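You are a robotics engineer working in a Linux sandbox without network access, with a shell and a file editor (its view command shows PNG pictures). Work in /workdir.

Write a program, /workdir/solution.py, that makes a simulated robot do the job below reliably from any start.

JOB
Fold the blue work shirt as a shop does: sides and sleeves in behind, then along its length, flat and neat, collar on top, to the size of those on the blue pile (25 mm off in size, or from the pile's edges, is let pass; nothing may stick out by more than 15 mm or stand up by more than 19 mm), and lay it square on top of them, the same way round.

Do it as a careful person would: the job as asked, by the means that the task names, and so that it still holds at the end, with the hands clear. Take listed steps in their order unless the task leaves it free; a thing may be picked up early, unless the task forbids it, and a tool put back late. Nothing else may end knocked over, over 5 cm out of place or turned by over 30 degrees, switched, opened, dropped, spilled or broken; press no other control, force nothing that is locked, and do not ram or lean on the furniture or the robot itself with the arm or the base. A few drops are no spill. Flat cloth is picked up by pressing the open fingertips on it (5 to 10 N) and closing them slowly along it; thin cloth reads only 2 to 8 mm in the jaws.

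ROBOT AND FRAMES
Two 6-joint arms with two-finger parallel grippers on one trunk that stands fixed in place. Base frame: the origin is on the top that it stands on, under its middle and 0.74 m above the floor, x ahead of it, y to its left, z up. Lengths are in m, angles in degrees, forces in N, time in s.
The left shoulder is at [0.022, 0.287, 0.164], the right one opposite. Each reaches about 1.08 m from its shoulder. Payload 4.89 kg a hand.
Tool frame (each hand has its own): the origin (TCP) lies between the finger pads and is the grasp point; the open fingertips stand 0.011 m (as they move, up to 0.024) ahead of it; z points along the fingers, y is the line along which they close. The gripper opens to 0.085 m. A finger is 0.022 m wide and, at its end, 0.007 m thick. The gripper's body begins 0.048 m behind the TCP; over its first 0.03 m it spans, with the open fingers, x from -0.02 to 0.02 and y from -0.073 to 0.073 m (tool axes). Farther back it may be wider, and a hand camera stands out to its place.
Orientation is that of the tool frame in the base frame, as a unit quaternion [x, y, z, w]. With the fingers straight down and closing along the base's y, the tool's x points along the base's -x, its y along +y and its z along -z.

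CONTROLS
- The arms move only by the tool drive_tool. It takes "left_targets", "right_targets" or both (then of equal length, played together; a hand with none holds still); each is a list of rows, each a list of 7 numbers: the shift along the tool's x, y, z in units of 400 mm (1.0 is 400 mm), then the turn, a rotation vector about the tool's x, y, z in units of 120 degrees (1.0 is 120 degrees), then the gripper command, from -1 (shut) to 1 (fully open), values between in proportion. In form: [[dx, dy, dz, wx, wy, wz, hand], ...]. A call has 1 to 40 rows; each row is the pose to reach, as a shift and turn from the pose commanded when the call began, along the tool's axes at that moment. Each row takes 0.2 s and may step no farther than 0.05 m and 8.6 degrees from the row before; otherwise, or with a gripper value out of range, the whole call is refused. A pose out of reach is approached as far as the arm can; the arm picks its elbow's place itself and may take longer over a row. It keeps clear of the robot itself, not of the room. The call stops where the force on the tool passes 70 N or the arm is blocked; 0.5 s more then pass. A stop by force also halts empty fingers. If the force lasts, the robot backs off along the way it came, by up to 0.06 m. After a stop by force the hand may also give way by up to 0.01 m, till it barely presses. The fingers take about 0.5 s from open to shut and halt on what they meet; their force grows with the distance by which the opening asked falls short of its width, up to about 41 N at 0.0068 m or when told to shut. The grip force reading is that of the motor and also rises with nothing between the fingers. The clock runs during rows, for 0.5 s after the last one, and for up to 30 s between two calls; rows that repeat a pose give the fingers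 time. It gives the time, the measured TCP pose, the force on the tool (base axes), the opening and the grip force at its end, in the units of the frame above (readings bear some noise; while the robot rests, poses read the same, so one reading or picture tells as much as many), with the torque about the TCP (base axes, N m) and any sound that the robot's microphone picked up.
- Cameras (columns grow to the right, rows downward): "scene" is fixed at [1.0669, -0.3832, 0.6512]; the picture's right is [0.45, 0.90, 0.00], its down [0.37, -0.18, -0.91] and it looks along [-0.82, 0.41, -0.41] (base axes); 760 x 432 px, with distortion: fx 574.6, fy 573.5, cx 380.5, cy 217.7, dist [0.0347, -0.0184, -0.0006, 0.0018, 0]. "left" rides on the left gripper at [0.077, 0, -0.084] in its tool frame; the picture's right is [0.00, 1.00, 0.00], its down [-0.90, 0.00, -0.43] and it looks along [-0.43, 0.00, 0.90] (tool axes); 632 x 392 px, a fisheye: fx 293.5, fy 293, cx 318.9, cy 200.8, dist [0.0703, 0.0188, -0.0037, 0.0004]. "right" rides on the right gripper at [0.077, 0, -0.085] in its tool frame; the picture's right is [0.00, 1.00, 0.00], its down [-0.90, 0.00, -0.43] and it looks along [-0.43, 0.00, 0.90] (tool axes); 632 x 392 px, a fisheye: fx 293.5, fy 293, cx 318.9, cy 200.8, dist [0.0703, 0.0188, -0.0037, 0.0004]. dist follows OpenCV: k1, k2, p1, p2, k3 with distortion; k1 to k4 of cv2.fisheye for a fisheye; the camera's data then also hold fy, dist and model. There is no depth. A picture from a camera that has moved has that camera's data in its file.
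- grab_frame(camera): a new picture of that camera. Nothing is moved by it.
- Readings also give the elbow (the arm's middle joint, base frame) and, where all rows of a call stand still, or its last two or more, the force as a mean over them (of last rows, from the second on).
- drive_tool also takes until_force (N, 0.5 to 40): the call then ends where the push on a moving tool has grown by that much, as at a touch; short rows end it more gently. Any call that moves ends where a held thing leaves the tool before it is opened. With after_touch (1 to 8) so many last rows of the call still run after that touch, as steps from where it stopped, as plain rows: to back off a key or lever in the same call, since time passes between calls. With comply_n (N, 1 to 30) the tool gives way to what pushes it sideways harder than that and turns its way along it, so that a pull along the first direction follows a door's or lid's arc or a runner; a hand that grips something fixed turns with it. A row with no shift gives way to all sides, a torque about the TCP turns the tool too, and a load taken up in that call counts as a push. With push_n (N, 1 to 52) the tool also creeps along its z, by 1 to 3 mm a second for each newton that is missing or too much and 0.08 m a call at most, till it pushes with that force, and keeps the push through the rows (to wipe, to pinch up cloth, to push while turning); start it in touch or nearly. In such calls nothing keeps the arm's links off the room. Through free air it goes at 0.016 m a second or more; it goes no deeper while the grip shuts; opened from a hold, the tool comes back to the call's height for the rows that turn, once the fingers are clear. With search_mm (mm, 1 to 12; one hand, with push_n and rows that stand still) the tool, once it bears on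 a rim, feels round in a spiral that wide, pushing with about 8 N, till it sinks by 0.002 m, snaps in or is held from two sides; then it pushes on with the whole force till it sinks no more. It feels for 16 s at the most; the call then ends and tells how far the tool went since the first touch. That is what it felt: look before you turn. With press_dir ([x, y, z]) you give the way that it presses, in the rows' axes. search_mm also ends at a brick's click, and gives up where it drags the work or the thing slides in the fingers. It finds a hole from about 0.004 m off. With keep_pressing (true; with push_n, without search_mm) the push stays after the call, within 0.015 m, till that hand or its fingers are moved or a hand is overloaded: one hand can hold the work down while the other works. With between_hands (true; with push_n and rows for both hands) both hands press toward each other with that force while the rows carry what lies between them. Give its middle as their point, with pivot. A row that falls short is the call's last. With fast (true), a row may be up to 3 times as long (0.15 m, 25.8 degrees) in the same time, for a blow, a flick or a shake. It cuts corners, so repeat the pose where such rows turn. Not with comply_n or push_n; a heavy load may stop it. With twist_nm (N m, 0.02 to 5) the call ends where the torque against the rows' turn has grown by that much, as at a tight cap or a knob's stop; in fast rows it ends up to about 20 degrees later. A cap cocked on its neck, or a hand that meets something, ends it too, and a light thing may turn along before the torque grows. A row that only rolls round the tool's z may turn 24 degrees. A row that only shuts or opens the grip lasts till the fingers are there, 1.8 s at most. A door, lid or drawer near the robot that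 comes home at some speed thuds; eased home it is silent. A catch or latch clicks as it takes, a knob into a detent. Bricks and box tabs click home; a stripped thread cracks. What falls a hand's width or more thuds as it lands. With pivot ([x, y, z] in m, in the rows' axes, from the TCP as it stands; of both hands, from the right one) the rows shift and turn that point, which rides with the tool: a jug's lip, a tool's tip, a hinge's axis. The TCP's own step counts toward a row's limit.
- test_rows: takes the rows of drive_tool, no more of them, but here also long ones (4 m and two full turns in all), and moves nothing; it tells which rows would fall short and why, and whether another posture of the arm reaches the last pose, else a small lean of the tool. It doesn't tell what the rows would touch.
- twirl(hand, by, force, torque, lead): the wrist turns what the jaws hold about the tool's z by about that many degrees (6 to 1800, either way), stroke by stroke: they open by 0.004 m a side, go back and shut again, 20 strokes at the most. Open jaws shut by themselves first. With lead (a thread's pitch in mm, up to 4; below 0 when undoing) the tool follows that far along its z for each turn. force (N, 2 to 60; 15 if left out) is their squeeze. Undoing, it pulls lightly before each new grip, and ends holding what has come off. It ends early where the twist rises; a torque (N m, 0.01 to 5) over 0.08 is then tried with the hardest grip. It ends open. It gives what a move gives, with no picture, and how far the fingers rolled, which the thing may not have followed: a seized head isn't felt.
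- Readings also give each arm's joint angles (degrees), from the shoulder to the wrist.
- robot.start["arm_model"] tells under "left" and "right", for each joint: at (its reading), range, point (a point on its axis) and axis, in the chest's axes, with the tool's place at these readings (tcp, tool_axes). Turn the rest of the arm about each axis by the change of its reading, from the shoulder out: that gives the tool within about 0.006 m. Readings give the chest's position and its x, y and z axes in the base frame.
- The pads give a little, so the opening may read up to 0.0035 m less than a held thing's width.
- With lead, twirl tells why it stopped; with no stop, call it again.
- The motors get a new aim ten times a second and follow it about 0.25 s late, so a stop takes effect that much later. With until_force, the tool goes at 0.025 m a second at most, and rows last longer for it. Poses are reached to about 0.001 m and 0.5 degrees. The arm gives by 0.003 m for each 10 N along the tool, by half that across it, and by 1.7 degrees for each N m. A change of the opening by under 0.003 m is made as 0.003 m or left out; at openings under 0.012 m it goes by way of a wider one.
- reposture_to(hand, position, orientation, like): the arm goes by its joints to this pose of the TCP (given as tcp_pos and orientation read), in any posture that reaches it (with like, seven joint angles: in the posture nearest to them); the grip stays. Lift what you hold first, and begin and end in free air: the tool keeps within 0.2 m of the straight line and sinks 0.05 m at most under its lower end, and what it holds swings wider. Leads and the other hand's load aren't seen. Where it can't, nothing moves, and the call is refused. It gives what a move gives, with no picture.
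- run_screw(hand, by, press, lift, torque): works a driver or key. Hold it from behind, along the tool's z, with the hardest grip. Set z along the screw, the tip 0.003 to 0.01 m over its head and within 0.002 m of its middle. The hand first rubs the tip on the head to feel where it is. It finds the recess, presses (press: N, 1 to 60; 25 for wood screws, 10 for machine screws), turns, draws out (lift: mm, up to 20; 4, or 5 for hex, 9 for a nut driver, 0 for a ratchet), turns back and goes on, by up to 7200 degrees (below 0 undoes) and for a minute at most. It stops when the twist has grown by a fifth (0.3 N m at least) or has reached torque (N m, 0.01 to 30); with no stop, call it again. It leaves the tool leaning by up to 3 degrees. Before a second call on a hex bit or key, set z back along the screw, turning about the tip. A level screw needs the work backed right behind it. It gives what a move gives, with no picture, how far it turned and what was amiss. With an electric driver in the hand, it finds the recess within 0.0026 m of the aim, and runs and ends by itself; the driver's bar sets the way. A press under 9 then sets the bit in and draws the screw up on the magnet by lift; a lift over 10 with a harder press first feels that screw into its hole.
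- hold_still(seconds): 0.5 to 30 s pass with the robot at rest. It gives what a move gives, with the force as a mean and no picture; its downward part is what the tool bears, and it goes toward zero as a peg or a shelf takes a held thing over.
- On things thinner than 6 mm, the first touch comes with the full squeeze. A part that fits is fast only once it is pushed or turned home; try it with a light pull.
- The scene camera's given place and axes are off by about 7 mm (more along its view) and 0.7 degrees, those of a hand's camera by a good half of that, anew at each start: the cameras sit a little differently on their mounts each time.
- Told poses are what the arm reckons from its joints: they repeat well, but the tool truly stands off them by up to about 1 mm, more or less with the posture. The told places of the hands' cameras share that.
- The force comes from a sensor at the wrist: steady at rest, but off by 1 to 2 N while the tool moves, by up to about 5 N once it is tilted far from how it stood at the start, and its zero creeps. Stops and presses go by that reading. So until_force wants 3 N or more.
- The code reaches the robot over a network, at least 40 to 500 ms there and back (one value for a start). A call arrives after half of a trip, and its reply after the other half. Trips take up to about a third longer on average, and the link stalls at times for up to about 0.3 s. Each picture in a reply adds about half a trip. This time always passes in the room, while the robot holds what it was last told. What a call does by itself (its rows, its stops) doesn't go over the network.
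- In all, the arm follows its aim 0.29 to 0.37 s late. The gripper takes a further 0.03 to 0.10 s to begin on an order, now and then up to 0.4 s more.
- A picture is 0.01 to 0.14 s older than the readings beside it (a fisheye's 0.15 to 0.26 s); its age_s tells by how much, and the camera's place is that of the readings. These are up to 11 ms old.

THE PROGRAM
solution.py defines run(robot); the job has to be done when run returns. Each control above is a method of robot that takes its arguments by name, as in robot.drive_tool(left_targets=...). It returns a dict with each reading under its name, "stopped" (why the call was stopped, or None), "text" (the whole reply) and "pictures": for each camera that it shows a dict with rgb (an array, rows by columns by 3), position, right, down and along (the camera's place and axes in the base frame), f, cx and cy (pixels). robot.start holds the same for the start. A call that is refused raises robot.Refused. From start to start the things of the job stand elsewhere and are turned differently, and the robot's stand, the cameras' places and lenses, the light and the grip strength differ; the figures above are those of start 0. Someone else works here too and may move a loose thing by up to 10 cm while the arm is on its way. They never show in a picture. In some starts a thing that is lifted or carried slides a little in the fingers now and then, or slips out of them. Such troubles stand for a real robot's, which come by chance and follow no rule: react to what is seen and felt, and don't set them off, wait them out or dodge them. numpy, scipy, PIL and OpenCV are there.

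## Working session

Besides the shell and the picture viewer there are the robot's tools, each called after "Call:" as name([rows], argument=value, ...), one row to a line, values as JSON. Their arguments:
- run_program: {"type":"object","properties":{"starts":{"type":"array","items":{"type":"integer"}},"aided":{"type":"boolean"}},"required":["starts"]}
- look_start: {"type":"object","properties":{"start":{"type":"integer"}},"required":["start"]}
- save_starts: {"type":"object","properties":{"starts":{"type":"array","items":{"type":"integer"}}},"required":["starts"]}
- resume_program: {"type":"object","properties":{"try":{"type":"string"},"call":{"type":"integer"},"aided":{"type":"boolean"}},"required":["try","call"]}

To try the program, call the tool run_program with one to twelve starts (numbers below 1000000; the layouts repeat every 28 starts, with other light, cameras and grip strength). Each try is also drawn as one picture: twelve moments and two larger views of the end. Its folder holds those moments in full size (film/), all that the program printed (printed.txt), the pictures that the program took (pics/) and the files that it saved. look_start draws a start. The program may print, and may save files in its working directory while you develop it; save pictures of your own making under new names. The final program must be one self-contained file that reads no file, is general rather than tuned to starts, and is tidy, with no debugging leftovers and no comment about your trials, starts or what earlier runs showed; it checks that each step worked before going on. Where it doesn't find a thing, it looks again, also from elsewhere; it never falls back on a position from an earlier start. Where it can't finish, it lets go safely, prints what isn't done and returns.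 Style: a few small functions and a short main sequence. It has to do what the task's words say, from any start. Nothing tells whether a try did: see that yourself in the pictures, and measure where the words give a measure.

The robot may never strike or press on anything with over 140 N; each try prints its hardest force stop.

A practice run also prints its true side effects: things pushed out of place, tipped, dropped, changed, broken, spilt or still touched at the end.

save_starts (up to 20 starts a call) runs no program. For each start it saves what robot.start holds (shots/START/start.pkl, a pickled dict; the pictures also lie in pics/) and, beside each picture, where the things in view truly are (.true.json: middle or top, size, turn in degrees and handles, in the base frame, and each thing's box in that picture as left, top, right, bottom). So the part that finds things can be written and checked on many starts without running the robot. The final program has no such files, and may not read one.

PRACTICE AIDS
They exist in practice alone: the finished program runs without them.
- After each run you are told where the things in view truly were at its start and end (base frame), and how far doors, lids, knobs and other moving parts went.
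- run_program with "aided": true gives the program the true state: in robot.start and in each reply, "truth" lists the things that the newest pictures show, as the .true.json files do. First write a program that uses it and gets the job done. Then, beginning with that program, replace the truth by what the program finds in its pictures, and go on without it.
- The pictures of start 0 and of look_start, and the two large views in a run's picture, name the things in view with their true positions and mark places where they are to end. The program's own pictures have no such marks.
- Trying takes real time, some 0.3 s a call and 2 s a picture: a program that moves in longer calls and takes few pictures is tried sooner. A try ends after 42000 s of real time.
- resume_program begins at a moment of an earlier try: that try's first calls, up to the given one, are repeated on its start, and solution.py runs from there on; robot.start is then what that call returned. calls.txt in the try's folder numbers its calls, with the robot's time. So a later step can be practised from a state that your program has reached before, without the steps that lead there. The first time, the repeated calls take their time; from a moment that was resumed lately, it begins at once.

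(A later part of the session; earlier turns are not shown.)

View /workdir/v/b.png

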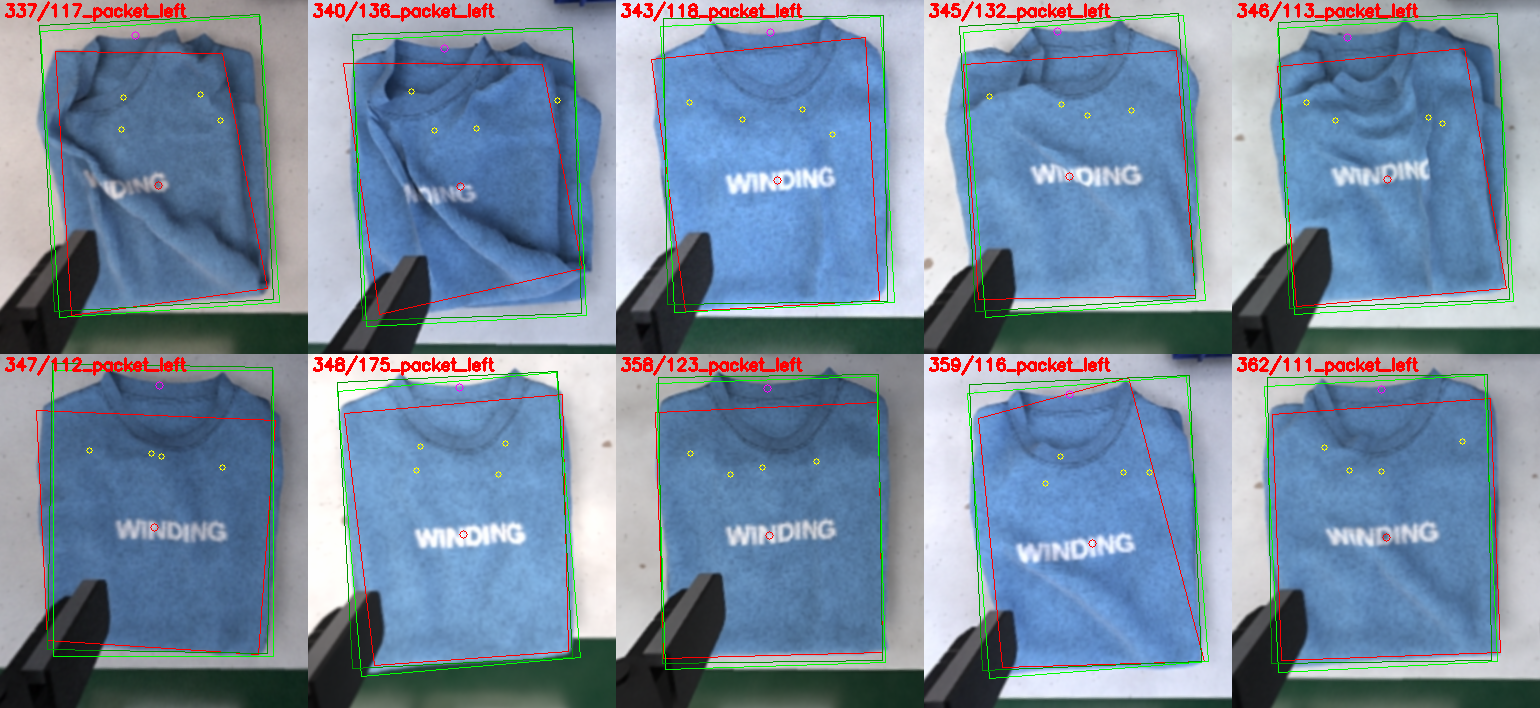

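```bash
cd /workdir && ls && wc -l core.py && diff core.py core_v9.py && echo same && sed -n 1,300p core.py
```

```text
core.py
core_v1.py
core_v2.py
core_v3.py
core_v4.py
core_v5.py
core_v6.py
core_v7.py
core_v8.py
core_v9.py
dev.py
e.py
e1.py
e2.py
e3.py
e4.py
e5.py
e6.py
e7.py
e8.py
ed.py
fakes.py
faults.py
fin.py
hg.py
jw.py
kin.py
lanes.py
lib.py
lib2.py
meas.py
mk.sh
mock.py
montage.py
o1.py
ov.py
pics
pk.py
pk2.py
pk3.py
pl.py
pt.py
pv.sh
runs
rv.py
s1.py
s2.py
scan.py
shots
sm.py
solution.py
st.py
st2.py
start0
t1.py
t10.py
t11.py
t12.py
t13.py
t14.py
t2.py
t3.py
t4.py
t5.py
t6.py
t7.py
t8.py
t9.py
uv.py
uv2.py
v
vt.py
vw.py
x1.py
x2.py
x3.py
x4.py
zoom.py
860 core.py
same
"""Fold the blue work shirt and lay it on the blue pile.

The pile is pushed aside for room. The shirt is shaken out between the hands, spread, folded
sides first and then along its length, and drawn onto the pile, which goes back to its place.

The work is done in the table's frame: u runs along the front edge toward the
robot's left, w from that edge inward, z up. A hand's place is its fingertips'.
"""
import re
from collections import namedtuple
from contextlib import suppress

import cv2
import numpy as np
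from scipy.spatial.transform import Rotation

HANDS = ("left", "right")
SIDE = {"left": 1, "right": -1}
OTHER = {"left": "right", "right": "left"}
OPEN, SHUT = 0.085, 0.0
ATTEMPTS = 6

# Parts of the flat shirt's outline as (from the hem, across), cloth on their left.
HEM_CORNER = [(0.0, -0.05), (0.0, -0.215), (0.2, -0.22)]
SLEEVE = [(0.395, -0.245), (0.37, -0.284), (0.487, -0.366), (0.59, -0.2), (0.625, -0.125)]
NECK = [(0.575, -0.225), (0.59, -0.2), (0.645, -0.08), (0.628, -0.045), (0.625, 0.0),
        (0.628, 0.045), (0.645, 0.08), (0.617, 0.14)]
# The outline of a folded shirt about its middle.
PILE = [(-0.175, 0.133), (-0.175, -0.133), (0.0, -0.138), (0.145, -0.138), (0.177, -0.072), (0.168, -0.04),
        (0.168, 0.04), (0.177, 0.072), (0.145, 0.138), (0.0, 0.138), (-0.175, 0.133)]
# Width and length with the sides folded in, and fully folded.
STRIP, FOLDED = (0.265, 0.675), (0.282, 0.369)

CELL = 0.003
GRID = np.stack(np.meshgrid(np.arange(-0.3, 1.4, CELL), np.arange(-0.1, 0.6, CELL), indexing="ij"), -1)

Slab = namedtuple("Slab", "centre collar width length ragged", defaults=[0])

# The arms have room in other places when the robot stands square to the edge than when it stands askew.
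Stance = namedtuple("Stance", [
    "origin",    # where u begins, from the edge's point nearest the robot
    "aside",     # where the left hand waits
    "corner",    # where the hem's corner goes when the shirt is laid down by its diagonal
    "slant",     # the direction of that diagonal
    "roll",      # how far the fold along the length is shifted in u
    "packet",    # the u at which the folded shirt waits for the pile
    "splay"])    # how far the fingers lean toward their own base when near it
ASKEW = Stance(origin=0.0, aside=(0.8, 0.25), corner=(0.15, 0.35), slant=0, roll=0.0, packet=0.19, splay=0)
SQUARE = Stance(origin=-0.41, aside=(0.75, 0.0), corner=(-0.04, 0.18), slant=23, roll=0.15, packet=0.16, splay=40)


class Trouble(Exception):
    """A step did not work."""


def way(angle):
    return np.array([np.cos(np.radians(angle)), np.sin(np.radians(angle))])


def way3(vector):
    return vector / np.linalg.norm(vector)


def bearing(vector):
    return np.degrees(np.arctan2(vector[1], vector[0]))


def offset(origin, angle, along, across=0.0):
    """The point(s) so far along the direction `angle` from origin, and so far to its left."""
    return origin + np.multiply.outer(along, way(angle)) + np.multiply.outer(across, way(angle + 90))


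def at(point, z):
    return np.array([point[0], point[1], z])


def leaning(lean, toward):
    return Rotation.from_rotvec(np.radians(lean) * at(way(toward - 90), 0))


def fingers(yaw, lean=0, toward=None):
    """Fingers down and closing across `yaw`, then leant to point toward a direction."""
    upright = Rotation.from_euler("z", yaw, degrees=True) * Rotation.from_quat([0, 1, 0, 0])
    return leaning(lean, yaw if toward is None else toward) * upright


def to_tips(turn, opening):
    """From the TCP to the fingertips."""
    ahead = np.interp(opening, [0.017, 0.034, 0.051, 0.068, 0.085], [0.024, 0.0232, 0.0209, 0.0166, 0.011])
    return turn.apply([0, 0, ahead])


class Rig:
    """The two arms and their cameras, seen from the table's frame."""

    def __init__(self, robot):
        self.robot, self.state = robot, robot.start
        self.pose = {hand: (None, None, OPEN) for hand in HANDS}
        self.white, self.stance, self.pile, self.table_end = {}, None, None, None
        self.use_frame(0.0, np.zeros(3))

    def use_frame(self, angle, origin):
        self.angle, self.origin = angle, origin
        self.into = Rotation.from_euler("z", -angle, degrees=True)
        for hand in HANDS:
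            self.pose[hand] = self.measured(hand)

    def call(self, control, **arguments):
        try:
            self.state = {**self.state, **control(**arguments)}
        except self.robot.Refused as why:
            raise Trouble(why) from None

    def local(self, point):
        return self.into.apply(np.asarray(point) - self.origin)

    def tips(self, hand):
        return self.pose[hand][0]

    def holds(self, hand):
        return self.pose[hand][2] == SHUT and 0.0007 < self.state[hand + "_gripper_width"] < 0.04

    def measured(self, hand):
        turn = self.into * Rotation.from_quat(self.state[hand + "_orientation"])
        opening = self.pose[hand][2]
        return self.local(self.state[hand + "_tcp_pos"]) + to_tips(turn, opening), turn, opening

    def shoulder(self, hand):
        return self.local([0.06, 0.42 * SIDE[hand], 0.164])

    def cramped(self, hand, tips, turn):
        return np.hypot(*self.wrist(hand, tips, turn)[:2]) < 0.275

    def wrist(self, hand, tips, turn):
        return tips - turn.apply([0, 0, 0.266]) - self.shoulder(hand)

    def reaches(self, hand, tips, turn):
        if self.cramped(hand, tips, turn):
            return False
        wrist = self.wrist(hand, tips, turn)
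        swing = np.degrees(np.arcsin(0.134 / np.hypot(*wrist[:2])))
        sideways = at(way(bearing(wrist) + SIDE[hand] * swing + 90), 0)
        link = 0.1 * way3(np.cross(turn.apply([0, 0, 1]), sideways))
        return np.linalg.norm(wrist - link - (wrist @ sideways) * sideways) < 0.80

    def within_reach(self, hand, tips, turn):
        """Lean the tool as far as it takes to bring the wrist nearer to its shoulder, or away from it."""
        toward = -self.wrist(hand, tips, turn) if self.cramped(hand, tips, turn) else tips - self.shoulder(hand)
        turns = (leaning(lean, bearing(toward)) * turn for lean in range(0, 90, 2))
        return next((leant for leant in turns if self.reaches(hand, tips, leant)), turn)

    def move(self, step=0.049, rest=0, options=None, **ways):
        """Take the hands through waypoints (tips, turn, opening); what is None or left out stays."""
        paths = {hand: [self.pose[hand]] for hand in ways}
        for leg, points in enumerate(zip(*ways.values())):
            legs, count = {}, 1
            for hand, point in zip(ways, points):
                old = paths[hand][-1]
                tips, turn, opening = (o if n is None else n for o, n in zip(old, (*point, None, None, None)))
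                tips = np.array(tips, float)
                turn = self.within_reach(hand, tips, turn)
                spin = (old[1].inv() * turn).as_rotvec()
                shift = np.linalg.norm(tips - old[0]) + 0.024 * np.linalg.norm(spin) + 0.34 * abs(opening - old[2])
                count = max(count, shift / (step[leg] if np.ndim(step) else step), np.linalg.norm(spin) / 0.145)
                legs[hand] = old, tips - old[0], spin, opening
            for hand, (old, shift, spin, opening) in legs.items():
                paths[hand] += [(old[0] + t * shift, old[1] * Rotation.from_rotvec(t * spin),
                                 old[2] * (1 - t) + t * opening)
                                for t in np.linspace(0, 1, int(np.ceil(count)) + 1)[1:]]
        self.play({hand: path[1:] + path[-1:] * rest for hand, path in paths.items()}, **(options or {}))

    def play(self, paths, **options):
        """Send poses as rows, in as few calls as may be, and see that they were reached."""
        while all(paths.values()):
            rows = {hand: [self.row(hand, pose) for pose in path[:40]] for hand, path in paths.items()}
            far = [i for hand in rows for i, row in enumerate(rows[hand]) if np.linalg.norm(row[3:6]) > 1.4]
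            count = min(far + [len(part) for part in rows.values()])
            self.call(self.robot.drive_tool, **{hand + "_targets": rows[hand][:count] for hand in rows}, **options)
            lost = re.search(r"row (\d+) .* the held thing left", self.state["stopped"] or "")
            if lost:
                rest = {hand: path[int(lost[1]) - 1:] for hand, path in paths.items()}
                for hand in rest:
                    self.pose[hand] = *self.pose[hand][:2], rest[hand][0][2]
                    self.pose[hand] = self.measured(hand)
                return self.move(options=options, **rest)
            for hand in paths:
                self.pose[hand] = paths[hand][count - 1]
            off = max(np.linalg.norm(self.measured(hand)[0] - self.tips(hand)) for hand in paths)
            if options or self.state["stopped"] or off > 0.015:
                for hand in paths:
                    self.pose[hand] = self.measured(hand)
                if not options:
                    raise Trouble(self.state["stopped"] or "a move fell short")
            paths = {hand: path[count:] for hand, path in paths.items()}

    def row(self, hand, pose):
        (here, facing, before), (tips, turn, opening) = self.pose[hand], pose
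        shift = facing.inv().apply(tips - to_tips(turn, opening) - here + to_tips(facing, before))
        spin = (facing.inv() * turn).as_rotvec(degrees=True)
        return [*map(float, shift / 0.4), *map(float, spin / 120), float(2 * opening / OPEN - 1)]

    def untangle(self, hand, tips, turn, opening):
        """Bring a hand to a pose by its joints, in the posture that its arm had at the start."""
        self.move(rest=2, **{hand: [(None, None, opening)]})
        back = self.into.inv()
        self.call(self.robot.reposture_to, hand=hand, like=list(self.robot.start[hand + "_joint angles"]),
                  position=(self.origin + back.apply(tips - to_tips(turn, opening))).tolist(),
                  orientation=(back * turn).as_quat().tolist())
        self.pose[hand] = self.measured(hand)

    def look(self, hand):
        self.call(self.robot.grab_frame, camera=hand)
        self.pose = {hand: self.measured(hand) for hand in HANDS}
        return self.localise(hand, self.state["pictures"][hand])

    def localise(self, hand, shot):
        """A hand camera's picture, with the table's white and the shirt's blue made out."""
        picture = Picture(shot, self.local(shot["position"]),
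                          self.into.apply([shot[axis] for axis in ("right", "down", "along")]))
        rgb = picture.rgb
        if hand not in self.white:
            top = rgb[(rgb.min(2) > 0.6 * np.percentile(rgb[..., 1], 95)) & (rgb[..., 0] > 0.8 * rgb[..., 2])]
            self.white[hand] = np.median(top, 0)
        red, green, blue = np.moveaxis(rgb / self.white[hand], 2, 0)
        hue = (green - red) / np.maximum(blue - red, 0.01)
        picture.cloth = (red < 0.75 * blue) & (blue > 0.16) & (hue > 0.29) & (hue < 0.53)
        picture.floor = (green > 1.1 * red) & (green > 1.05 * blue) & (green < 0.6)
        picture.table = (red > 0.8 * blue) & (red > 0.55)
        return picture


class Picture:
    """A fisheye picture with its camera's place and axes."""

    def __init__(self, shot, position, axes):
        self.rgb = cv2.GaussianBlur(np.asarray(shot["rgb"], np.float32), (0, 0), 0.7)
        self.position, self.axes = position, axes
        self.lens = np.array([[shot["f"], 0, shot["cx"]], [0, shot["fy"], shot["cy"]], [0, 0, 1.0]])
        self.dist = np.array(shot["dist"], float)

    def sample(self, mask, points, z):
        """For an array of (u, w) at height z: 1 in the mask, -1 outside it, 0 out of view."""
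        seen = (np.dstack([points, np.full(points.shape[:2], z)]) - self.position) @ self.axes.T
        radius = np.hypot(seen[..., 0], seen[..., 1]) + 1e-9
        angle = np.arctan2(radius, seen[..., 2])
        scale = angle * np.polyval([*self.dist[::-1], 1], np.minimum(angle, 1.3) ** 2) / radius
        pixels = (seen[..., :2] * scale[..., None] * np.diag(self.lens)[:2] + self.lens[:2, 2]).astype(np.float32)
        return cv2.remap(mask.astype(np.float32) * 2 - 1, pixels[..., 0], pixels[..., 1], cv2.INTER_LINEAR)

    def rays(self, mask):
        pixels = np.argwhere(mask)[:, None, ::-1].astype(float)
        flat = cv2.fisheye.undistortPoints(pixels, self.lens, self.dist)[:, 0]
        rays = np.column_stack([flat, np.ones(len(flat))]) @ self.axes
        return rays / np.linalg.norm(rays, axis=1, keepdims=True)


# Finding things

def largest(mask, within=True):
    """The connected part of a mask that has the most cells within another."""
    mask = cv2.morphologyEx(mask.astype(np.uint8), cv2.MORPH_OPEN, np.ones((3, 3), np.uint8))
    labels = cv2.connectedComponents(mask)[1]
    sizes = np.bincount(labels[(labels > 0) & within])
    return labels == (sizes.argmax() if len(sizes) else -1)


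def find_edge(pictures):
    """The table's front edge as the angle and origin of a frame, from base-frame pictures."""
    grid = np.stack(np.meshgrid(np.arange(0.1, 1.0, CELL), np.arange(-0.5, 0.6, CELL), indexing="ij"), -1)
    points = []
    for picture in pictures:
        table, floor = (cv2.blur(picture.sample(mask, grid, 0), (5, 5)) for mask in (picture.table, picture.floor))
        points += list(grid[(table > -0.5) & (floor > -0.5)])
    points = np.reshape(points, (-1, 2))
    votes = [np.histogram(points @ way(angle - 90), 100, (0, 1))[0] for angle in range(180)]
    angle, distance = np.unravel_index(np.argmax(votes), (180, 100))
    points = points[abs(points @ way(angle - 90) - (distance + 0.5) / 100) < 0.012]
    if len(points) < 150:
        return None
    along = np.linalg.svd(points - points.mean(0), full_matrices=False)[2][0]
    angle = bearing(along) % 180
    return angle, at(way(angle - 90) * (points.mean(0) @ way(angle - 90)), 0)


def top_view(picture, z=0.004, pile=None):
    """Where cloth lies on GRID (1) and where not (-1); the pile's place is left open (0)."""
    view = picture.sample(picture.cloth, GRID, z)
    if pile:
        along, across = ((GRID - pile.centre) @ way(pile.collar - turn) for turn in (0, 90))
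        view[(across > -pile.width / 2 - 0.008) & (abs(along) < pile.length / 2 + 0.03)] = 0
    return view


def match(view, outline, angles):
    """Fit an outline to a top view: the fit (1 at best), its origin and its angle."""
    outline = np.array(outline)
    middle = outline.mean(0)
    band = np.array([(*offset(a - middle, bearing(b - a), along, depth), np.sign(depth))
                     for a, b in zip(outline, outline[1:])
                     for along in np.arange(0, np.linalg.norm(b - a), CELL)
```

```bash
cd /workdir && sed -n 300,600p core.py
```

```text
                     for along in np.arange(0, np.linalg.norm(b - a), CELL)
                     for depth in (-0.012, -0.007, -0.002, 0.002, 0.007, 0.012)])
    half = int(np.hypot(band[:, 0], band[:, 1]).max() / CELL) + 2
    fits = []
    for angle in angles:
        kernel = np.zeros((2 * half + 1, 2 * half + 1), np.float32)
        cells = np.round(offset(0, angle, band[:, 0], band[:, 1]) / CELL).astype(int) + half
        np.add.at(kernel, tuple(cells.T), band[:, 2] / len(band))
        fit = cv2.filter2D(view, -1, kernel, borderType=cv2.BORDER_CONSTANT)
        best = np.unravel_index(np.argmax(fit), fit.shape)
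        fits.append((float(fit[best]), offset(GRID[best], angle, *-middle), angle))
    return max(fits, key=lambda found: found[0])


def find_pile(picture, beyond):
    """The pile, with or without the shirt on it, which lies at a greater u than `beyond`."""
    views = [np.minimum(top_view(picture), top_view(picture, top)) * (GRID[..., 0] > beyond) for top in (0.035, 0.062)]
    collar = match(views[0] + views[1], PILE, range(60, 121, 3))[2]
    fits = [match(view, PILE, collar + np.arange(-3, 3.1, 0.5)) for view in views]
    fit, centre, collar = max(fits, key=lambda found: found[0])
    return Slab(centre, collar, *FOLDED) if fit > 0.3 else None


def find_table_end(picture):
    """The u at which the table ends on the left, or the last that is looked at."""
    floor = picture.sample(picture.floor, GRID, 0)[:, abs(GRID[0, :, 1] - 0.2) < 0.15] > 0
    return np.min(GRID[(floor.mean(1) > 0.5) & (GRID[:, 0, 0] > 0.5), 0, 0], initial=GRID[-1, 0, 0])


def find_hold(picture, pile):
    """Where to take up the loose shirt, with which hand, and whether it is heaped up there.

    Unless it is, that is its outermost corner: a sleeve, for the left hand, lies farther out than the hem.
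    """
    heap, flat = (largest((top_view(picture, z, pile) > 0) & (GRID[..., 1] > 0.005)) for z in (0.045, 0.004))
    inside = GRID[cv2.distanceTransform(flat.astype(np.uint8), cv2.DIST_L2, 5) * CELL > 0.022]
    if len(inside) * CELL ** 2 < 0.005:
        return None
    middle = GRID[heap].mean(0)
    if np.linalg.norm(GRID[heap] - middle, axis=1).max() < 0.21:
        return middle, "left" if middle[0] > 0.65 else "right", True
    corner = inside[np.argmax(inside @ way(-78))]
    return corner, "left" if corner[1] < 0.117 or corner[0] > 0.72 else "right", False


def find_tip(picture, holder):
    """The ray to the lowest tip of what hangs from the place `holder`."""
    if not picture.cloth.any():
        return None
    rays, gap = picture.rays(picture.cloth), (holder - picture.position)[:2]
    flat = np.hypot(rays[:, 0], rays[:, 1])
    height = picture.position[2] + np.linalg.norm(gap) * rays[:, 2] / flat
    beside = rays[:, :2] @ way(bearing(gap) + 90) / flat * np.linalg.norm(gap)
    near, overhead = picture.cloth.copy(), picture.cloth.copy()
    near[picture.cloth] = (abs(beside) < 0.17) & (height > 0.12) & (rays[:, :2] @ gap > 0)
    overhead[picture.cloth] = rays[:, 2] > 0
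    shirt = largest(near, overhead)[picture.cloth]
    if shirt.sum() < 300:
        return None
    return way3(rays[shirt & (height < height[shirt].min() + 0.012)].mean(0))


def meeting(*lines):
    """The point nearest to some lines, each given by a point and a unit direction."""
    across = [np.eye(3) - np.outer(direction, direction) for _, direction in lines]
    return np.linalg.solve(sum(across), sum(m @ point for m, (point, _) in zip(across, lines)))


def find_shoulder(picture, pile):
    """The shoulder seam of the sleeve that lies open toward the edge, and the shirt's direction."""
    fit, origin, angle = match(top_view(picture, pile=pile), SLEEVE, range(-80, -24, 3))
    return (offset(origin, angle, 0.568, -0.195), angle) if fit > 0.63 else None


def find_flat(picture, pile):
    """Two places along the outer side of the spread shirt, and whether it can be folded between them.

    It can if the print lies up and the hem's corner open; else the places are those to turn it over by.
    """
    view = top_view(picture, pile=pile)
    neck_fit, *neck = match(view, NECK, range(-21, 22, 3))
    hem_fit, *hem = match(view, HEM_CORNER, range(-21, 22, 3))
    if neck_fit < 0.5:
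        return None
    ends = offset(*hem, 0.022, -0.13), offset(*neck, 0.585, -0.143)
    chest = offset(*neck, *np.meshgrid(np.arange(0.38, 0.49, CELL), np.arange(-0.09, 0.03, CELL)))
    print_up = (picture.sample(picture.table, chest, 0.004) > 0).mean() > 0.03
    if print_up and hem_fit > 0.7 and abs(np.linalg.norm(ends[1] - ends[0]) - 0.585) < 0.04:
        return ends, True
    points = GRID[largest(view > 0) & (GRID[..., 1] > 0.01)]
    outward = points @ way(neck[1] - 135)
    corner = points[outward > outward.max() - 0.008].mean(0)
    ends = offset(corner, neck[1], 0.022, 0.025), offset(*neck, 0.57, -0.19)
    return (ends, False) if 0.45 < np.linalg.norm(ends[1] - ends[0]) < 0.65 else None


def find_folded(picture, pile, collar, z=0.012):
    """The shirt with its sides folded in, its collar toward about the direction given."""
    points = GRID[largest(top_view(picture, z, pile) > 0)]
    if len(points) * CELL ** 2 < 0.05:
        return None
    for refine in (True, True, False):
        along, across = points @ way(collar), points @ way(collar + 90)
        stations = np.arange(along.min() + 0.04, along.max() - 0.08, 0.01)
        sides = np.array([np.percentile(across[abs(along - station) < 0.005], [0, 100]) for station in stations])
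        collar += refine * bearing((1, np.polyfit(stations, sides.mean(1), 1)[0]))
    right, left = np.median(sides, 0)
    near = np.median([along[abs(across - line) < 0.005].min() for line in np.linspace(right + 0.03, left - 0.03, 9)])
    neck = np.percentile(across[along > along.max() - 0.022], [0, 100]).mean()
    ragged = max(across.max() - left, right - across.min(), near - along.min(), abs(neck - (right + left) / 2) / 2)
    centre = offset(0, collar, (near + along.max()) / 2, (right + left) / 2)
    return Slab(centre, collar, left - right, along.max() - near, ragged)


def find_overhang(picture, pile):
    """How far cloth stands out beyond the pile's edges."""
    view = top_view(picture, 0.05) * (np.linalg.norm(GRID - pile.centre, axis=2) < 0.35)
    points = GRID[largest(view > 0)] - pile.centre
    if len(points) * CELL ** 2 < 0.05:
        return None
    return max(abs(points @ way(pile.collar)).max() - pile.length / 2,
               abs(points @ way(pile.collar + 90)).max() - pile.width / 2)


def seek(rig, what, find, u=0.5, w=0.3):
    """Look down on the table with the left hand, from other places too, till find(picture) answers."""
    base = rig.shoulder("left")
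    for du, dw in ((0, 0), (-0.08, -0.08), (0.08, 0.05)):
        back = max(0, w + dw + 0.3 - base[1]) * (u + du > base[0] - 0.28)  # to keep off the arm's own base
        rig.move(rest=1, left=[((u + du, w + dw - back, 0.54), fingers(-90, -3 - 95 * back), OPEN)])
        found = find(rig.look("left"))
        if found is not None:
            return found
    raise Trouble(f"{what} was not found")


# Handling cloth

def pinch(rig, places, opening, base=0.0):
    """Press the open fingertips on the cloth and shut them. places: hand -> (point, turn)."""
    rig.move(step=[0.049, 0.049, 0.04, 0.012], **{
        hand: [(at(point, base + 0.14), turn, opening)] + [(at(point, base + z),) for z in (0.08, 0.02, 0.005)]
        for hand, (point, turn) in places.items()})
    paths = {}
    for hand in places:
        tips, turn, _ = rig.pose[hand]
        tcp = tips - to_tips(turn, opening)
        paths[hand] = [(tcp + to_tips(turn, part * opening), turn, part * opening) for part in (1, 1, 0.5, 0)]
    rig.play(paths, push_n=7)
    check_hold(rig, *places)


def rest_pose(hand):
    return ((0.5, 0.3, 0.54), fingers(-90, -3), OPEN) if hand == "left" else ((0.05, 0.08, 0.35), fingers(0), OPEN)


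def aside(rig, hand):
    if hand == "left":
        return at(rig.stance.aside, 0.45), fingers(-70), OPEN
    return at((0.0, 0.02), 0.35), fingers(0), OPEN


def release(rig):
    """Open a little, draw the fingers back off the cloth and go out of the way."""
    ways = {}
    for hand in HANDS:
        tips, turn, _ = rig.pose[hand]
        back = tips - 0.06 * turn.apply([0, 0, 1])
        eased = tips + 0.005 * way3(rig.tips(OTHER[hand]) - tips)
        ways[hand] = [(eased,), (eased + (0, 0, 0.004), None, 0.03), (back,), (back + (0, 0, 0.13),), rest_pose(hand)]
    rig.move(step=[0.049, 0.008, 0.025, 0.049, 0.049], **ways)


def check_hold(rig, *hands):
    if not all(rig.holds(hand) for hand in hands):
        raise Trouble("the shirt is not in the fingers")


def follow(rig, **ways):
    """Move both hands, and see that they still have the shirt."""
    rig.move(rest=1, **ways)
    check_hold(rig, *HANDS)


def by_hand(holds):
    return {hand: [poses[hand] for poses in holds] for hand in HANDS}


def carry(rig, u, span, path, step=0.04, twist=0, taper=1.0):
    """Carry the line that both hands hold, along u, through (w, z, lean of the fingers inward)."""
    splay = rig.stance.splay / 0.44
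    follow(rig, step=step,
           right=[((u, taper * w, z), leaning(splay * w, 180) * fingers(twist, lean, 90)) for w, z, lean in path],
           left=[((u + span, w, z), leaning(splay * w, 0) * fingers(0, min(lean, 30), 90)) for w, z, lean in path])


def hang(rig, u, span, height):
    """Lift what both hands hold till it hangs taut in front of the edge."""
    rig.move(**{hand: [(rig.tips(hand) + (0, 0, 0.1),)] for hand in HANDS})
    carry(rig, u, span, [(0.08, 0.38, 0), (-0.04, height, 0)], 0.049)


# The steps

def survey(rig):
    """Find the table's front edge, take its frame, and find its left end."""
    for x in (0.45, 0.35, 0.55):
        rig.move(left=[((x, 0.3, 0.58), fingers(0, -15), OPEN)], right=[((x, -0.18, 0.58), fingers(0, -15), OPEN)])
        edge = find_edge([rig.look(hand) for hand in HANDS])
        if edge:
            angle, foot = edge
            rig.stance = SQUARE if angle > 70 else ASKEW
            rig.use_frame(angle, foot + at(rig.stance.origin * way(angle), 0))
            rig.move(right=[rest_pose("right")], left=[rest_pose("left")])
            rig.table_end = seek(rig, "the table", find_table_end, 0.6)
            return
    raise Trouble("the table's edge was not found")


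def seek_pile(rig, *expected):
    """Look for the pile about the given places along the table."""
    rig.pile = seek(rig, "the pile", lambda picture: find_pile(picture, min(expected) - 0.25), min(expected[0], 0.75))
    return rig.pile


def pushing(rig, pile, shift, gap, z):
    """The left fingertips, level with each other, at the pile's side and in line with the shift wanted of it."""
    sense = np.sign(shift[0])
    place = offset(pile.centre, pile.collar, -shift[1] / abs(shift[0]) * pile.width / 2, sense * (pile.width / 2 + gap))
    turns = [fingers(pile.collar - 90, lean) for lean in np.arange(8 * sense, 40, 2)]
    return at(place, z), next((turn for turn in turns if rig.reaches("left", at(place, 0.02), turn)), turns[-1]), OPEN


def push_pile(rig, pile, shift, spin, gap):
    """Give the pile one push, which starts `gap` away from it; gives where it then lies."""
    overhang, z = pile.centre[0] + pile.width / 2 - rig.table_end, 0.007
    if shift[0] < 0 and overhang > 0.04:  # it sags beyond the table's end, so bring it in from lower down first
        shift, z = (0.02 - overhang, 0), -0.012
    far = abs(shift[0])
    shift = np.array([shift[0], np.clip(shift[1], -0.6 * far, 0.6 * far)])
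    goal = pile._replace(centre=pile.centre + shift, collar=pile.collar + np.clip(spin, -60 * far, 60 * far))
    rig.move(left=[pushing(rig, pile, shift, gap, height) for height in (0.2, 0.05)])
    rig.move(step=0.005, options={"until_force": 8}, left=[pushing(rig, pile, shift, gap, z)])
    if not rig.state["stopped"] and rig.tips("left")[2] < z + 0.006:
        rig.move(step=0.02, options={"until_force": 20},
                 left=[pushing(rig, pile, shift, 0.01, z), pushing(rig, goal, shift, 0.01, z - 0.001)])
    rig.move(left=[(rig.tips("left") + (-0.025 * np.sign(shift[0]), 0, lift),) for lift in (0.01, 0.19)])
    return seek_pile(rig, goal.centre[0], pile.centre[0])


def slide_pile(rig, centre, collar, slack=0.015):
    """Push the pile along the table with the left hand's fingertips; gives where it then lies.

    It can be steered inward or outward only on its way along u; where that way is too short, it goes farther and back.
    """
    pile = seek_pile(rig, rig.pile.centre[0])
    room = min(rig.table_end - 0.07, 0.96 - rig.stance.origin) - centre[0]
    for gap in np.linspace(0.045, 0.07, 7):
        du, dw = centre - pile.centre
        if abs(du) < slack + 0.005 and abs(dw) < slack:
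            return pile
        if du > -0.02 and abs(dw) > max(du / 2, slack) and room > 0.08:
            du, dw = du + 0.08, max(dw, dw / 4)
        elif abs(du) < 0.02:
            du, dw = -0.08, dw / 4
        pile = push_pile(rig, pile, (du, dw), collar - pile.collar, gap)
    raise Trouble("the pile did not slide")


def feel_top(rig, pile):
    """The pile's height, by touch."""
    rig.move(left=[(at(pile.centre, 0.2), fingers(-45), 0.04), (at(pile.centre, 0.1),)])
    rig.move(step=0.005, options={"until_force": 3}, left=[(at(pile.centre, 0.005),)])
    top = rig.tips("left")[2]
    rig.move(left=[(at(pile.centre, 0.2),)])
    return top


def aloft(rig, hand):
    """Waypoints that hold the shirt up at full length between the arms."""
    place = rig.local([0.40, 0.07, 0])
    yaw = -50 * SIDE[hand] - rig.angle
    return [(at(place, 0.68), fingers(yaw, 50)), (at(place, 1.0), fingers(yaw, 95))]


def watching(rig, hand, z):
    yaw = -135 * SIDE[hand] - rig.angle
    return at(offset(rig.local([0.40, 0.07, 0])[:2], yaw, -0.26), z), fingers(yaw, 60), OPEN


def pick_up(rig, pile):
    """Take the loose shirt wherever it lies and hold it aloft; gives the hand that has it."""
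    for deep in (False, True, True):
        place, hand, heaped = seek(rig, "the shirt", lambda picture: find_hold(picture, pile), 0.36)
        turn = fingers(bearing(place - rig.shoulder(hand)[:2]))
        other = aside(rig, OTHER[hand]) if (place[0] - 0.45) * SIDE[hand] < 0 else watching(rig, OTHER[hand], 0.45)
        rig.move(**{hand: [(at(place, 0.2), turn, 0.045)], OTHER[hand]: [other]})
        with suppress(Trouble):
            if heaped and not deep:
                rig.move(rest=1, **{hand: [(at(place, 0.076),), (None, None, SHUT)]})
            else:
```

```bash
cd /workdir && sed -n 600,900p core.py
```

```text
            else:
                pinch(rig, {hand: (place, turn)}, 0.05)
        firm = rig.state[hand + "_gripper_width"] > 0.0017
        rig.move(**{hand: [(None, None, None if firm else 0.05), (at(place, 0.22),)]})
        if rig.holds(hand):
            rig.move(rest=3, **{hand: aloft(rig, hand), OTHER[hand]: [(), watching(rig, OTHER[hand], 0.45)]})
            return hand
        rig.move(**{hand: [rest_pose(hand)]})
    raise Trouble("the shirt could not be picked up")


def sight_tip(rig, hand):
    """The line from this hand's camera to the lowest tip of what the other hand holds."""
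    for _ in range(3):
        check_hold(rig, OTHER[hand])
        picture = rig.look(hand)
        ray = find_tip(picture, rig.tips(OTHER[hand]))
        if ray is not None:
            return picture.position, ray
        rig.move(rest=1, **{hand: [watching(rig, hand, min(rig.tips(hand)[2] + 0.15, 0.62))]})
    raise Trouble("the hanging shirt was not found")


def take_tip(rig, hand):
    """Take the lowest tip of the shirt that the other hand holds aloft; gives its length."""
    holder = rig.tips(OTHER[hand])
    yaw = -87 * SIDE[hand] - rig.angle
    forward = at(way(yaw), 0)
    for _ in range(3):
        first = sight_tip(rig, hand)
        rough = meeting(first, (holder, np.array([0, 0, 1])))
        rig.move(rest=1, **{hand: [(rough - 0.14 * forward, fingers(yaw, 60), OPEN)]})
        tip = meeting(first, sight_tip(rig, hand)) + (0, 0, 0.004)
        if np.linalg.norm(tip - rough) < 0.16 and tip[2] > 0.17:
            rig.move(step=[0.04, 0.02, 0.022], rest=1, **{hand: [
                (tip - 0.04 * forward, fingers(yaw, 60)), (tip + 0.015 * forward,),
                (tip + 0.028 * forward - (0, 0, 0.005), None, SHUT)]})
        if rig.holds(hand):
            return np.linalg.norm(rig.tips(hand) - holder)
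        rig.move(rest=2, **{hand: [(rough - 0.14 * forward, None, OPEN), watching(rig, hand, max(rough[2], 0.25))]})
    raise Trouble("the shirt's lowest tip could not be taken")


def hand_over(rig, hand, length):
    """The other hand lets go, and this one holds the shirt aloft."""
    other, side = OTHER[hand], SIDE[hand]
    here = rig.local([0.42, 0.07 + 0.12 * side, 0])[:2]
    there = offset(here, (-90 if hand == "left" else 62) - rig.angle, 0.8 * length)
    yaw = -45 * side - rig.angle
    other_yaw = 40 * side - rig.angle
    z = rig.tips(hand)[2]
    rig.move(rest=2, **{
        hand: [(at(here, z),), (at(here, 0.55), fingers(yaw, 5)), (), (), *aloft(rig, hand)],
        other: [(at(0.3 * here + 0.7 * there, z + 0.6 * length), fingers(other_yaw, 70)),
                (at(there, 0.55), fingers(other_yaw, 30)), (None, None, OPEN), (),
                (rig.local([0.56, -0.33 * side + 0.07, 0.5]), fingers(85 * side - rig.angle, 45)),
                watching(rig, other, 0.33)]})


def take_diagonal(rig, pile):
    """Regrasp the lowest tip till the hands hold a sleeve's end and the hem corner farthest from it."""
    hand = OTHER[pick_up(rig, pile)]
    for enough in (0.705, 0.705, 0.665, 0.665, 0.56, 0.56):
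        length = take_tip(rig, hand)
        if hand == "right" and length > enough:
            return length
        hand_over(rig, hand, length)
        hand = OTHER[hand]
    raise Trouble("the shirt's corners were not found")


def lay_diagonal(rig, length):
    """Draw the shirt onto the table by its diagonal; the left hand lets go."""
    right = [(rig.local([0.44, -0.09, 0.41]), fingers(65 - rig.angle, 55))]
    left = [(rig.local([0.66, 0.215, 0.79]), fingers(-25 - rig.angle, 70))]
    for short, z, lean in ((0.32, 0.5, 25), (0.28, 0.42, 15), (0.04, 0.2, 0), (0, 0.08, 0)):
        corner = offset(rig.stance.corner, rig.stance.slant, 0, -short)
        cuff = offset(corner, rig.stance.slant, min(length + 0.015, 0.78))
        right.append((at(corner, z), fingers(0, lean)))
        left.append((at(cuff, z), fingers(-70, 8 + 1.4 * lean, -45)))
    follow(rig, step=0.045, right=right, left=left)
    rig.move(left=[(None, None, OPEN), (), (at(cuff - (0.06, 0.06), 0.28),)])


def spread(rig, pile):
    """Lay the shirt out flat, held by a hem corner and the shoulder over it."""
    for _ in range(4):
        lay_diagonal(rig, take_diagonal(rig, pile))
        try:
            shoulder, angle = seek(rig, "the shoulder", lambda picture: find_shoulder(picture, pile))
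        except Trouble:  # the sleeve is hidden, or the right hand has it and not the hem
            rig.move(right=[(None, None, OPEN), (), (rig.tips("right") + (0, 0, 0.1),), rest_pose("right")])
            continue
        pinch(rig, {"left": (shoulder, fingers(angle))}, 0.05)
        return lay_out(rig, 0.58)
    raise Trouble("the shirt could not be spread")


def lay_out(rig, span):
    """Hang the shirt, draw it over the edge onto the table and leave it there."""
    hang(rig, 0.1, span, 0.52)
    carry(rig, 0.1, span, [(0.0, 0.48, 0), (0.38, 0.09, 15), (0.44, 0.018, 30)], twist=30)
    release(rig)


def take_fold_line(rig, pile):
    """Turn the shirt over till it lies open and print up, and pinch its outer fold line; gives the line's length."""
    for _ in range(5):
        ends, ready = seek(rig, "the flat shirt", lambda picture: find_flat(picture, pile))
        turn, span = fingers(bearing(ends[1] - ends[0])), np.linalg.norm(ends[1] - ends[0])
        pinch(rig, {"right": (ends[0], turn), "left": (ends[1], turn)}, 0.065 if ready else 0.05)
        if ready:
            return span
        lay_out(rig, span + 0.02)
    raise Trouble("the shirt would not lie flat")


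def fold_sides(rig, u, span):
    """Lift the shirt by the fold line held, lay the other side down, and the body back over both."""
    span += 0.035
    hang(rig, u, span, 0.5)
    inward = [(-0.04, 0.3, 0), (0.2, 0.273, 30), (0.372, 0.245, 48)]
    outward = [(0.342, 0.235, 48), (0.252, 0.225, 45), (0.09, 0.035, 35), (0.05, 0.014, 35)]
    carry(rig, u, span, inward, taper=0.935)
    carry(rig, u, span, outward, step=0.03, taper=0.935)
    release(rig)


def crosswise(shirt, along, z, lean=0):
    """A hold on both sides of the shirt, so far from its lower end, the fingers closing lengthwise."""
    half = shirt.width / 2 - 0.02 + 0.004 * (z > 0.01)
    return {hand: (at(offset(shirt.centre, shirt.collar, along - shirt.length / 2, SIDE[hand] * half), z),
                   leaning(lean, shirt.collar) * fingers(shirt.collar - 90 * SIDE[hand], 5)) for hand in HANDS}


def fold_length(rig, pile, strip):
    """Lift the strip where it is to be folded, and draw that line out over the hem, which rolls under."""
    line = strip.length - pile.length
    end = 0.055 + rig.stance.roll - strip.centre[0] + strip.length / 2
    pinch(rig, crosswise(strip, line, 0), 0.065)
    lean = rig.stance.splay
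    path = [(line + 0.02, 0.04, 0), (0.52 + rig.stance.roll, 0.25, lean)]
    path += [(end + left, z, -lean / 4) for left, z in ((0.3, 0.22), (0.1, 0.08), (0.025, 0.035), (0, 0.018))]
    follow(rig, step=0.03, **by_hand([crosswise(strip, *pose) for pose in path]))
    release(rig)


def turn_packet(rig, packet, centre, collar):
    """Press on the folded shirt with both hands and slide it round to a new place."""
    def hold(part, z):
        middle = packet.centre + min(1, 2 * part) * (centre - packet.centre)
        toward = packet.collar + part * (collar - packet.collar)
        return {hand: (at(offset(middle, toward, 0.08 if hand == "left" else -0.13), z),
                       fingers(toward - 100 - 80 * SIDE[hand], -8 * SIDE[hand], toward), OPEN) for hand in HANDS}

    rig.move(**{hand: [pose] for hand, pose in hold(0, 0.14).items()})
    rig.move(step=[0.04, 0.01], **{hand: [hold(0, z)[hand] for z in (0.04, 0.017)] for hand in HANDS})
    parts = [0, *np.linspace(0, 1, 21), 1]
    rig.play({hand: [hold(part, 0.017)[hand] for part in parts] for hand in HANDS}, push_n=5)
    rig.move(**{hand: [hold(1, 0.2)[hand], rest_pose(hand)] for hand in HANDS})


def lay_on_pile(rig, pile, packet, top):
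    """Take the folded shirt by the side next to the pile and draw it up onto the pile."""
    def hold(part, z, lean, overshoot=False):
        centre = packet.centre + (pile.centre - packet.centre) * (part, min(1, part / 0.15))
        collar = packet.collar + part * (pile.collar - packet.collar)
        poses = {}
        for hand, along, lag, apart in (("left", 0.225, 0.014, 5), ("right", 0.03, 0.006, 5 + rig.stance.splay / 4)):
            place = offset(centre, collar, along + 0.004 * SIDE[hand] * (z > 0) - packet.length / 2,
                           0.026 - packet.width / 2 + part * (0.0215 - overshoot * lag))
            poses[hand] = at(place, z), leaning(lean, collar + 90) * fingers(collar - 90 - 90 * SIDE[hand], apart)
        return poses

    pinch(rig, hold(0, 0, 7), 0.068)
    path = [(0.02, 0.04, 7), (0.15, top + 0.06, 20), (0.8, top + 0.06, 20), (0.94, top + 0.04, 20), (1, top + 0.02, 20)]
    follow(rig, step=0.022, **by_hand([hold(*pose, overshoot=True) for pose in path] + [hold(1, top + 0.016, 20)]))
    release(rig)


def pat_flat(rig, pile, top):
    """Press down the shirt's long rims, its shoulders and its chest."""
    half = np.array([(-0.135, 0.115), (-0.035, 0.11), (0.065, 0.115), (0.115, 0.09), (0.045, 0.08), (0.04, 0.028)])
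    spots = offset(pile.centre, pile.collar, *np.vstack([half * (1, -1), half[::-1]]).T)
    rig.move(left=[(at(spots[0], top + 0.1), fingers(pile.collar - 90), 0.05)])
    rig.move(step=[0.049, 0.025, 0.049, 0.049] * len(spots),
             left=[(at(spot, top + z),) for spot in spots for z in (0.06, 0.012, 0.012, 0.06)])


def let_go(rig):
    """Put down whatever is held, away from the pile, and clear the hands."""
    keeper = next((hand for hand in HANDS[::-1] if rig.holds(hand)), None)
    place = rig.local([0.28, 0, 0])[0], 0.23
    for hand in sorted(HANDS, key=lambda hand: hand == keeper):
        tips, yaw = rig.tips(hand), -50 * SIDE[hand] - rig.angle
        way_out = [(tips + (0, 0, 0.01), None, OPEN), (), (at(tips, max(tips[2], 0.2)),)]
        if hand == keeper:
            way_out = [(at(tips, max(tips[2], 0.2)),), (at(place, 0.72), fingers(yaw, 45)),
                       (at(place, 0.08), fingers(yaw)), (None, None, OPEN), (), (at(place, 0.25),)]
        try:
            rig.move(**{hand: way_out + [aside(rig, hand)]})
        except Trouble:
            rig.untangle(hand, *aside(rig, hand))


def seek_folded(rig, pile, collar, size, slack, ragged=0.018):
    """Look at the shirt after a fold, and see that it came out neat and to size."""
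    shirt = seek(rig, "the folded shirt", lambda picture: find_folded(picture, pile, collar), 0.05 + 0.62 * size[1])
    if shirt.ragged > ragged or np.abs(np.subtract((shirt.width, shirt.length), size)).max() > slack:
        raise Trouble("a fold came out untidy")
    return shirt


def lane(rig, w):
    """The w nearest to this one at which the pile passes the left arm's base."""
    return min(w, rig.shoulder("left")[1] - 0.3)


def fold(rig, pile, slack):
    """Fold the shirt, however it lies, and turn it like the pile; gives where it then lies."""
    spread(rig, pile)
    fold_sides(rig, min(0.11, pile.centre[0] - 0.83), take_fold_line(rig, pile))
    fold_length(rig, pile, seek_folded(rig, pile, 0, STRIP, slack, ragged=0.024))
    packet = seek_folded(rig, pile, 0, FOLDED, slack)
    turn_packet(rig, packet, np.array([rig.stance.packet, max(0.163, pile.centre[1] - 0.005)]), 96)
    return seek_folded(rig, pile, 90, FOLDED, slack + 0.002)


def stack(rig, packet, slack, undo):
    """Fetch the pile and lay the folded shirt on it. With undo, take it off again if it lies badly."""
    pile = slide_pile(rig, np.array([packet.centre[0] + 0.345, lane(rig, packet.centre[1])]), packet.collar)
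    top = feel_top(rig, pile)
    lay_on_pile(rig, pile, packet, top)
    pat_flat(rig, pile, top)
    if seek(rig, "the pile", lambda picture: find_overhang(picture, pile), *pile.centre) > slack:
        if undo:
            rig.move(left=[aside(rig, "left")])
            pinch(rig, {"right": (pile.centre - (0.08, 0), fingers(0))}, 0.05, top)
        raise Trouble("the shirt does not lie square on the pile")


def run(robot):
    rig = Rig(robot)
    try:
        survey(rig)
        home = seek_pile(rig, 0.6 - rig.stance.origin, 0.45)
        parking = np.array([min(0.955, rig.table_end - 0.066), lane(rig, home.centre[1])])
        for attempt in range(1, ATTEMPTS + 1):
            slack = 0.02 if attempt <= 2 else 0.024
            try:
                packet = fold(rig, slide_pile(rig, parking, 90), slack)
                stack(rig, packet, slack, undo=attempt < ATTEMPTS)
                break
            except Trouble as why:
                print("Starting afresh:" if attempt < ATTEMPTS else "The shirt is not done:", why)
                let_go(rig)
        if home.centre[0] > parking[0]:
            slide_pile(rig, parking, 90, slack=0.04)
        slide_pile(rig, home.centre, home.collar, slack=0.025)
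    except Trouble as why:
        print("The job is not finished:", why)
```

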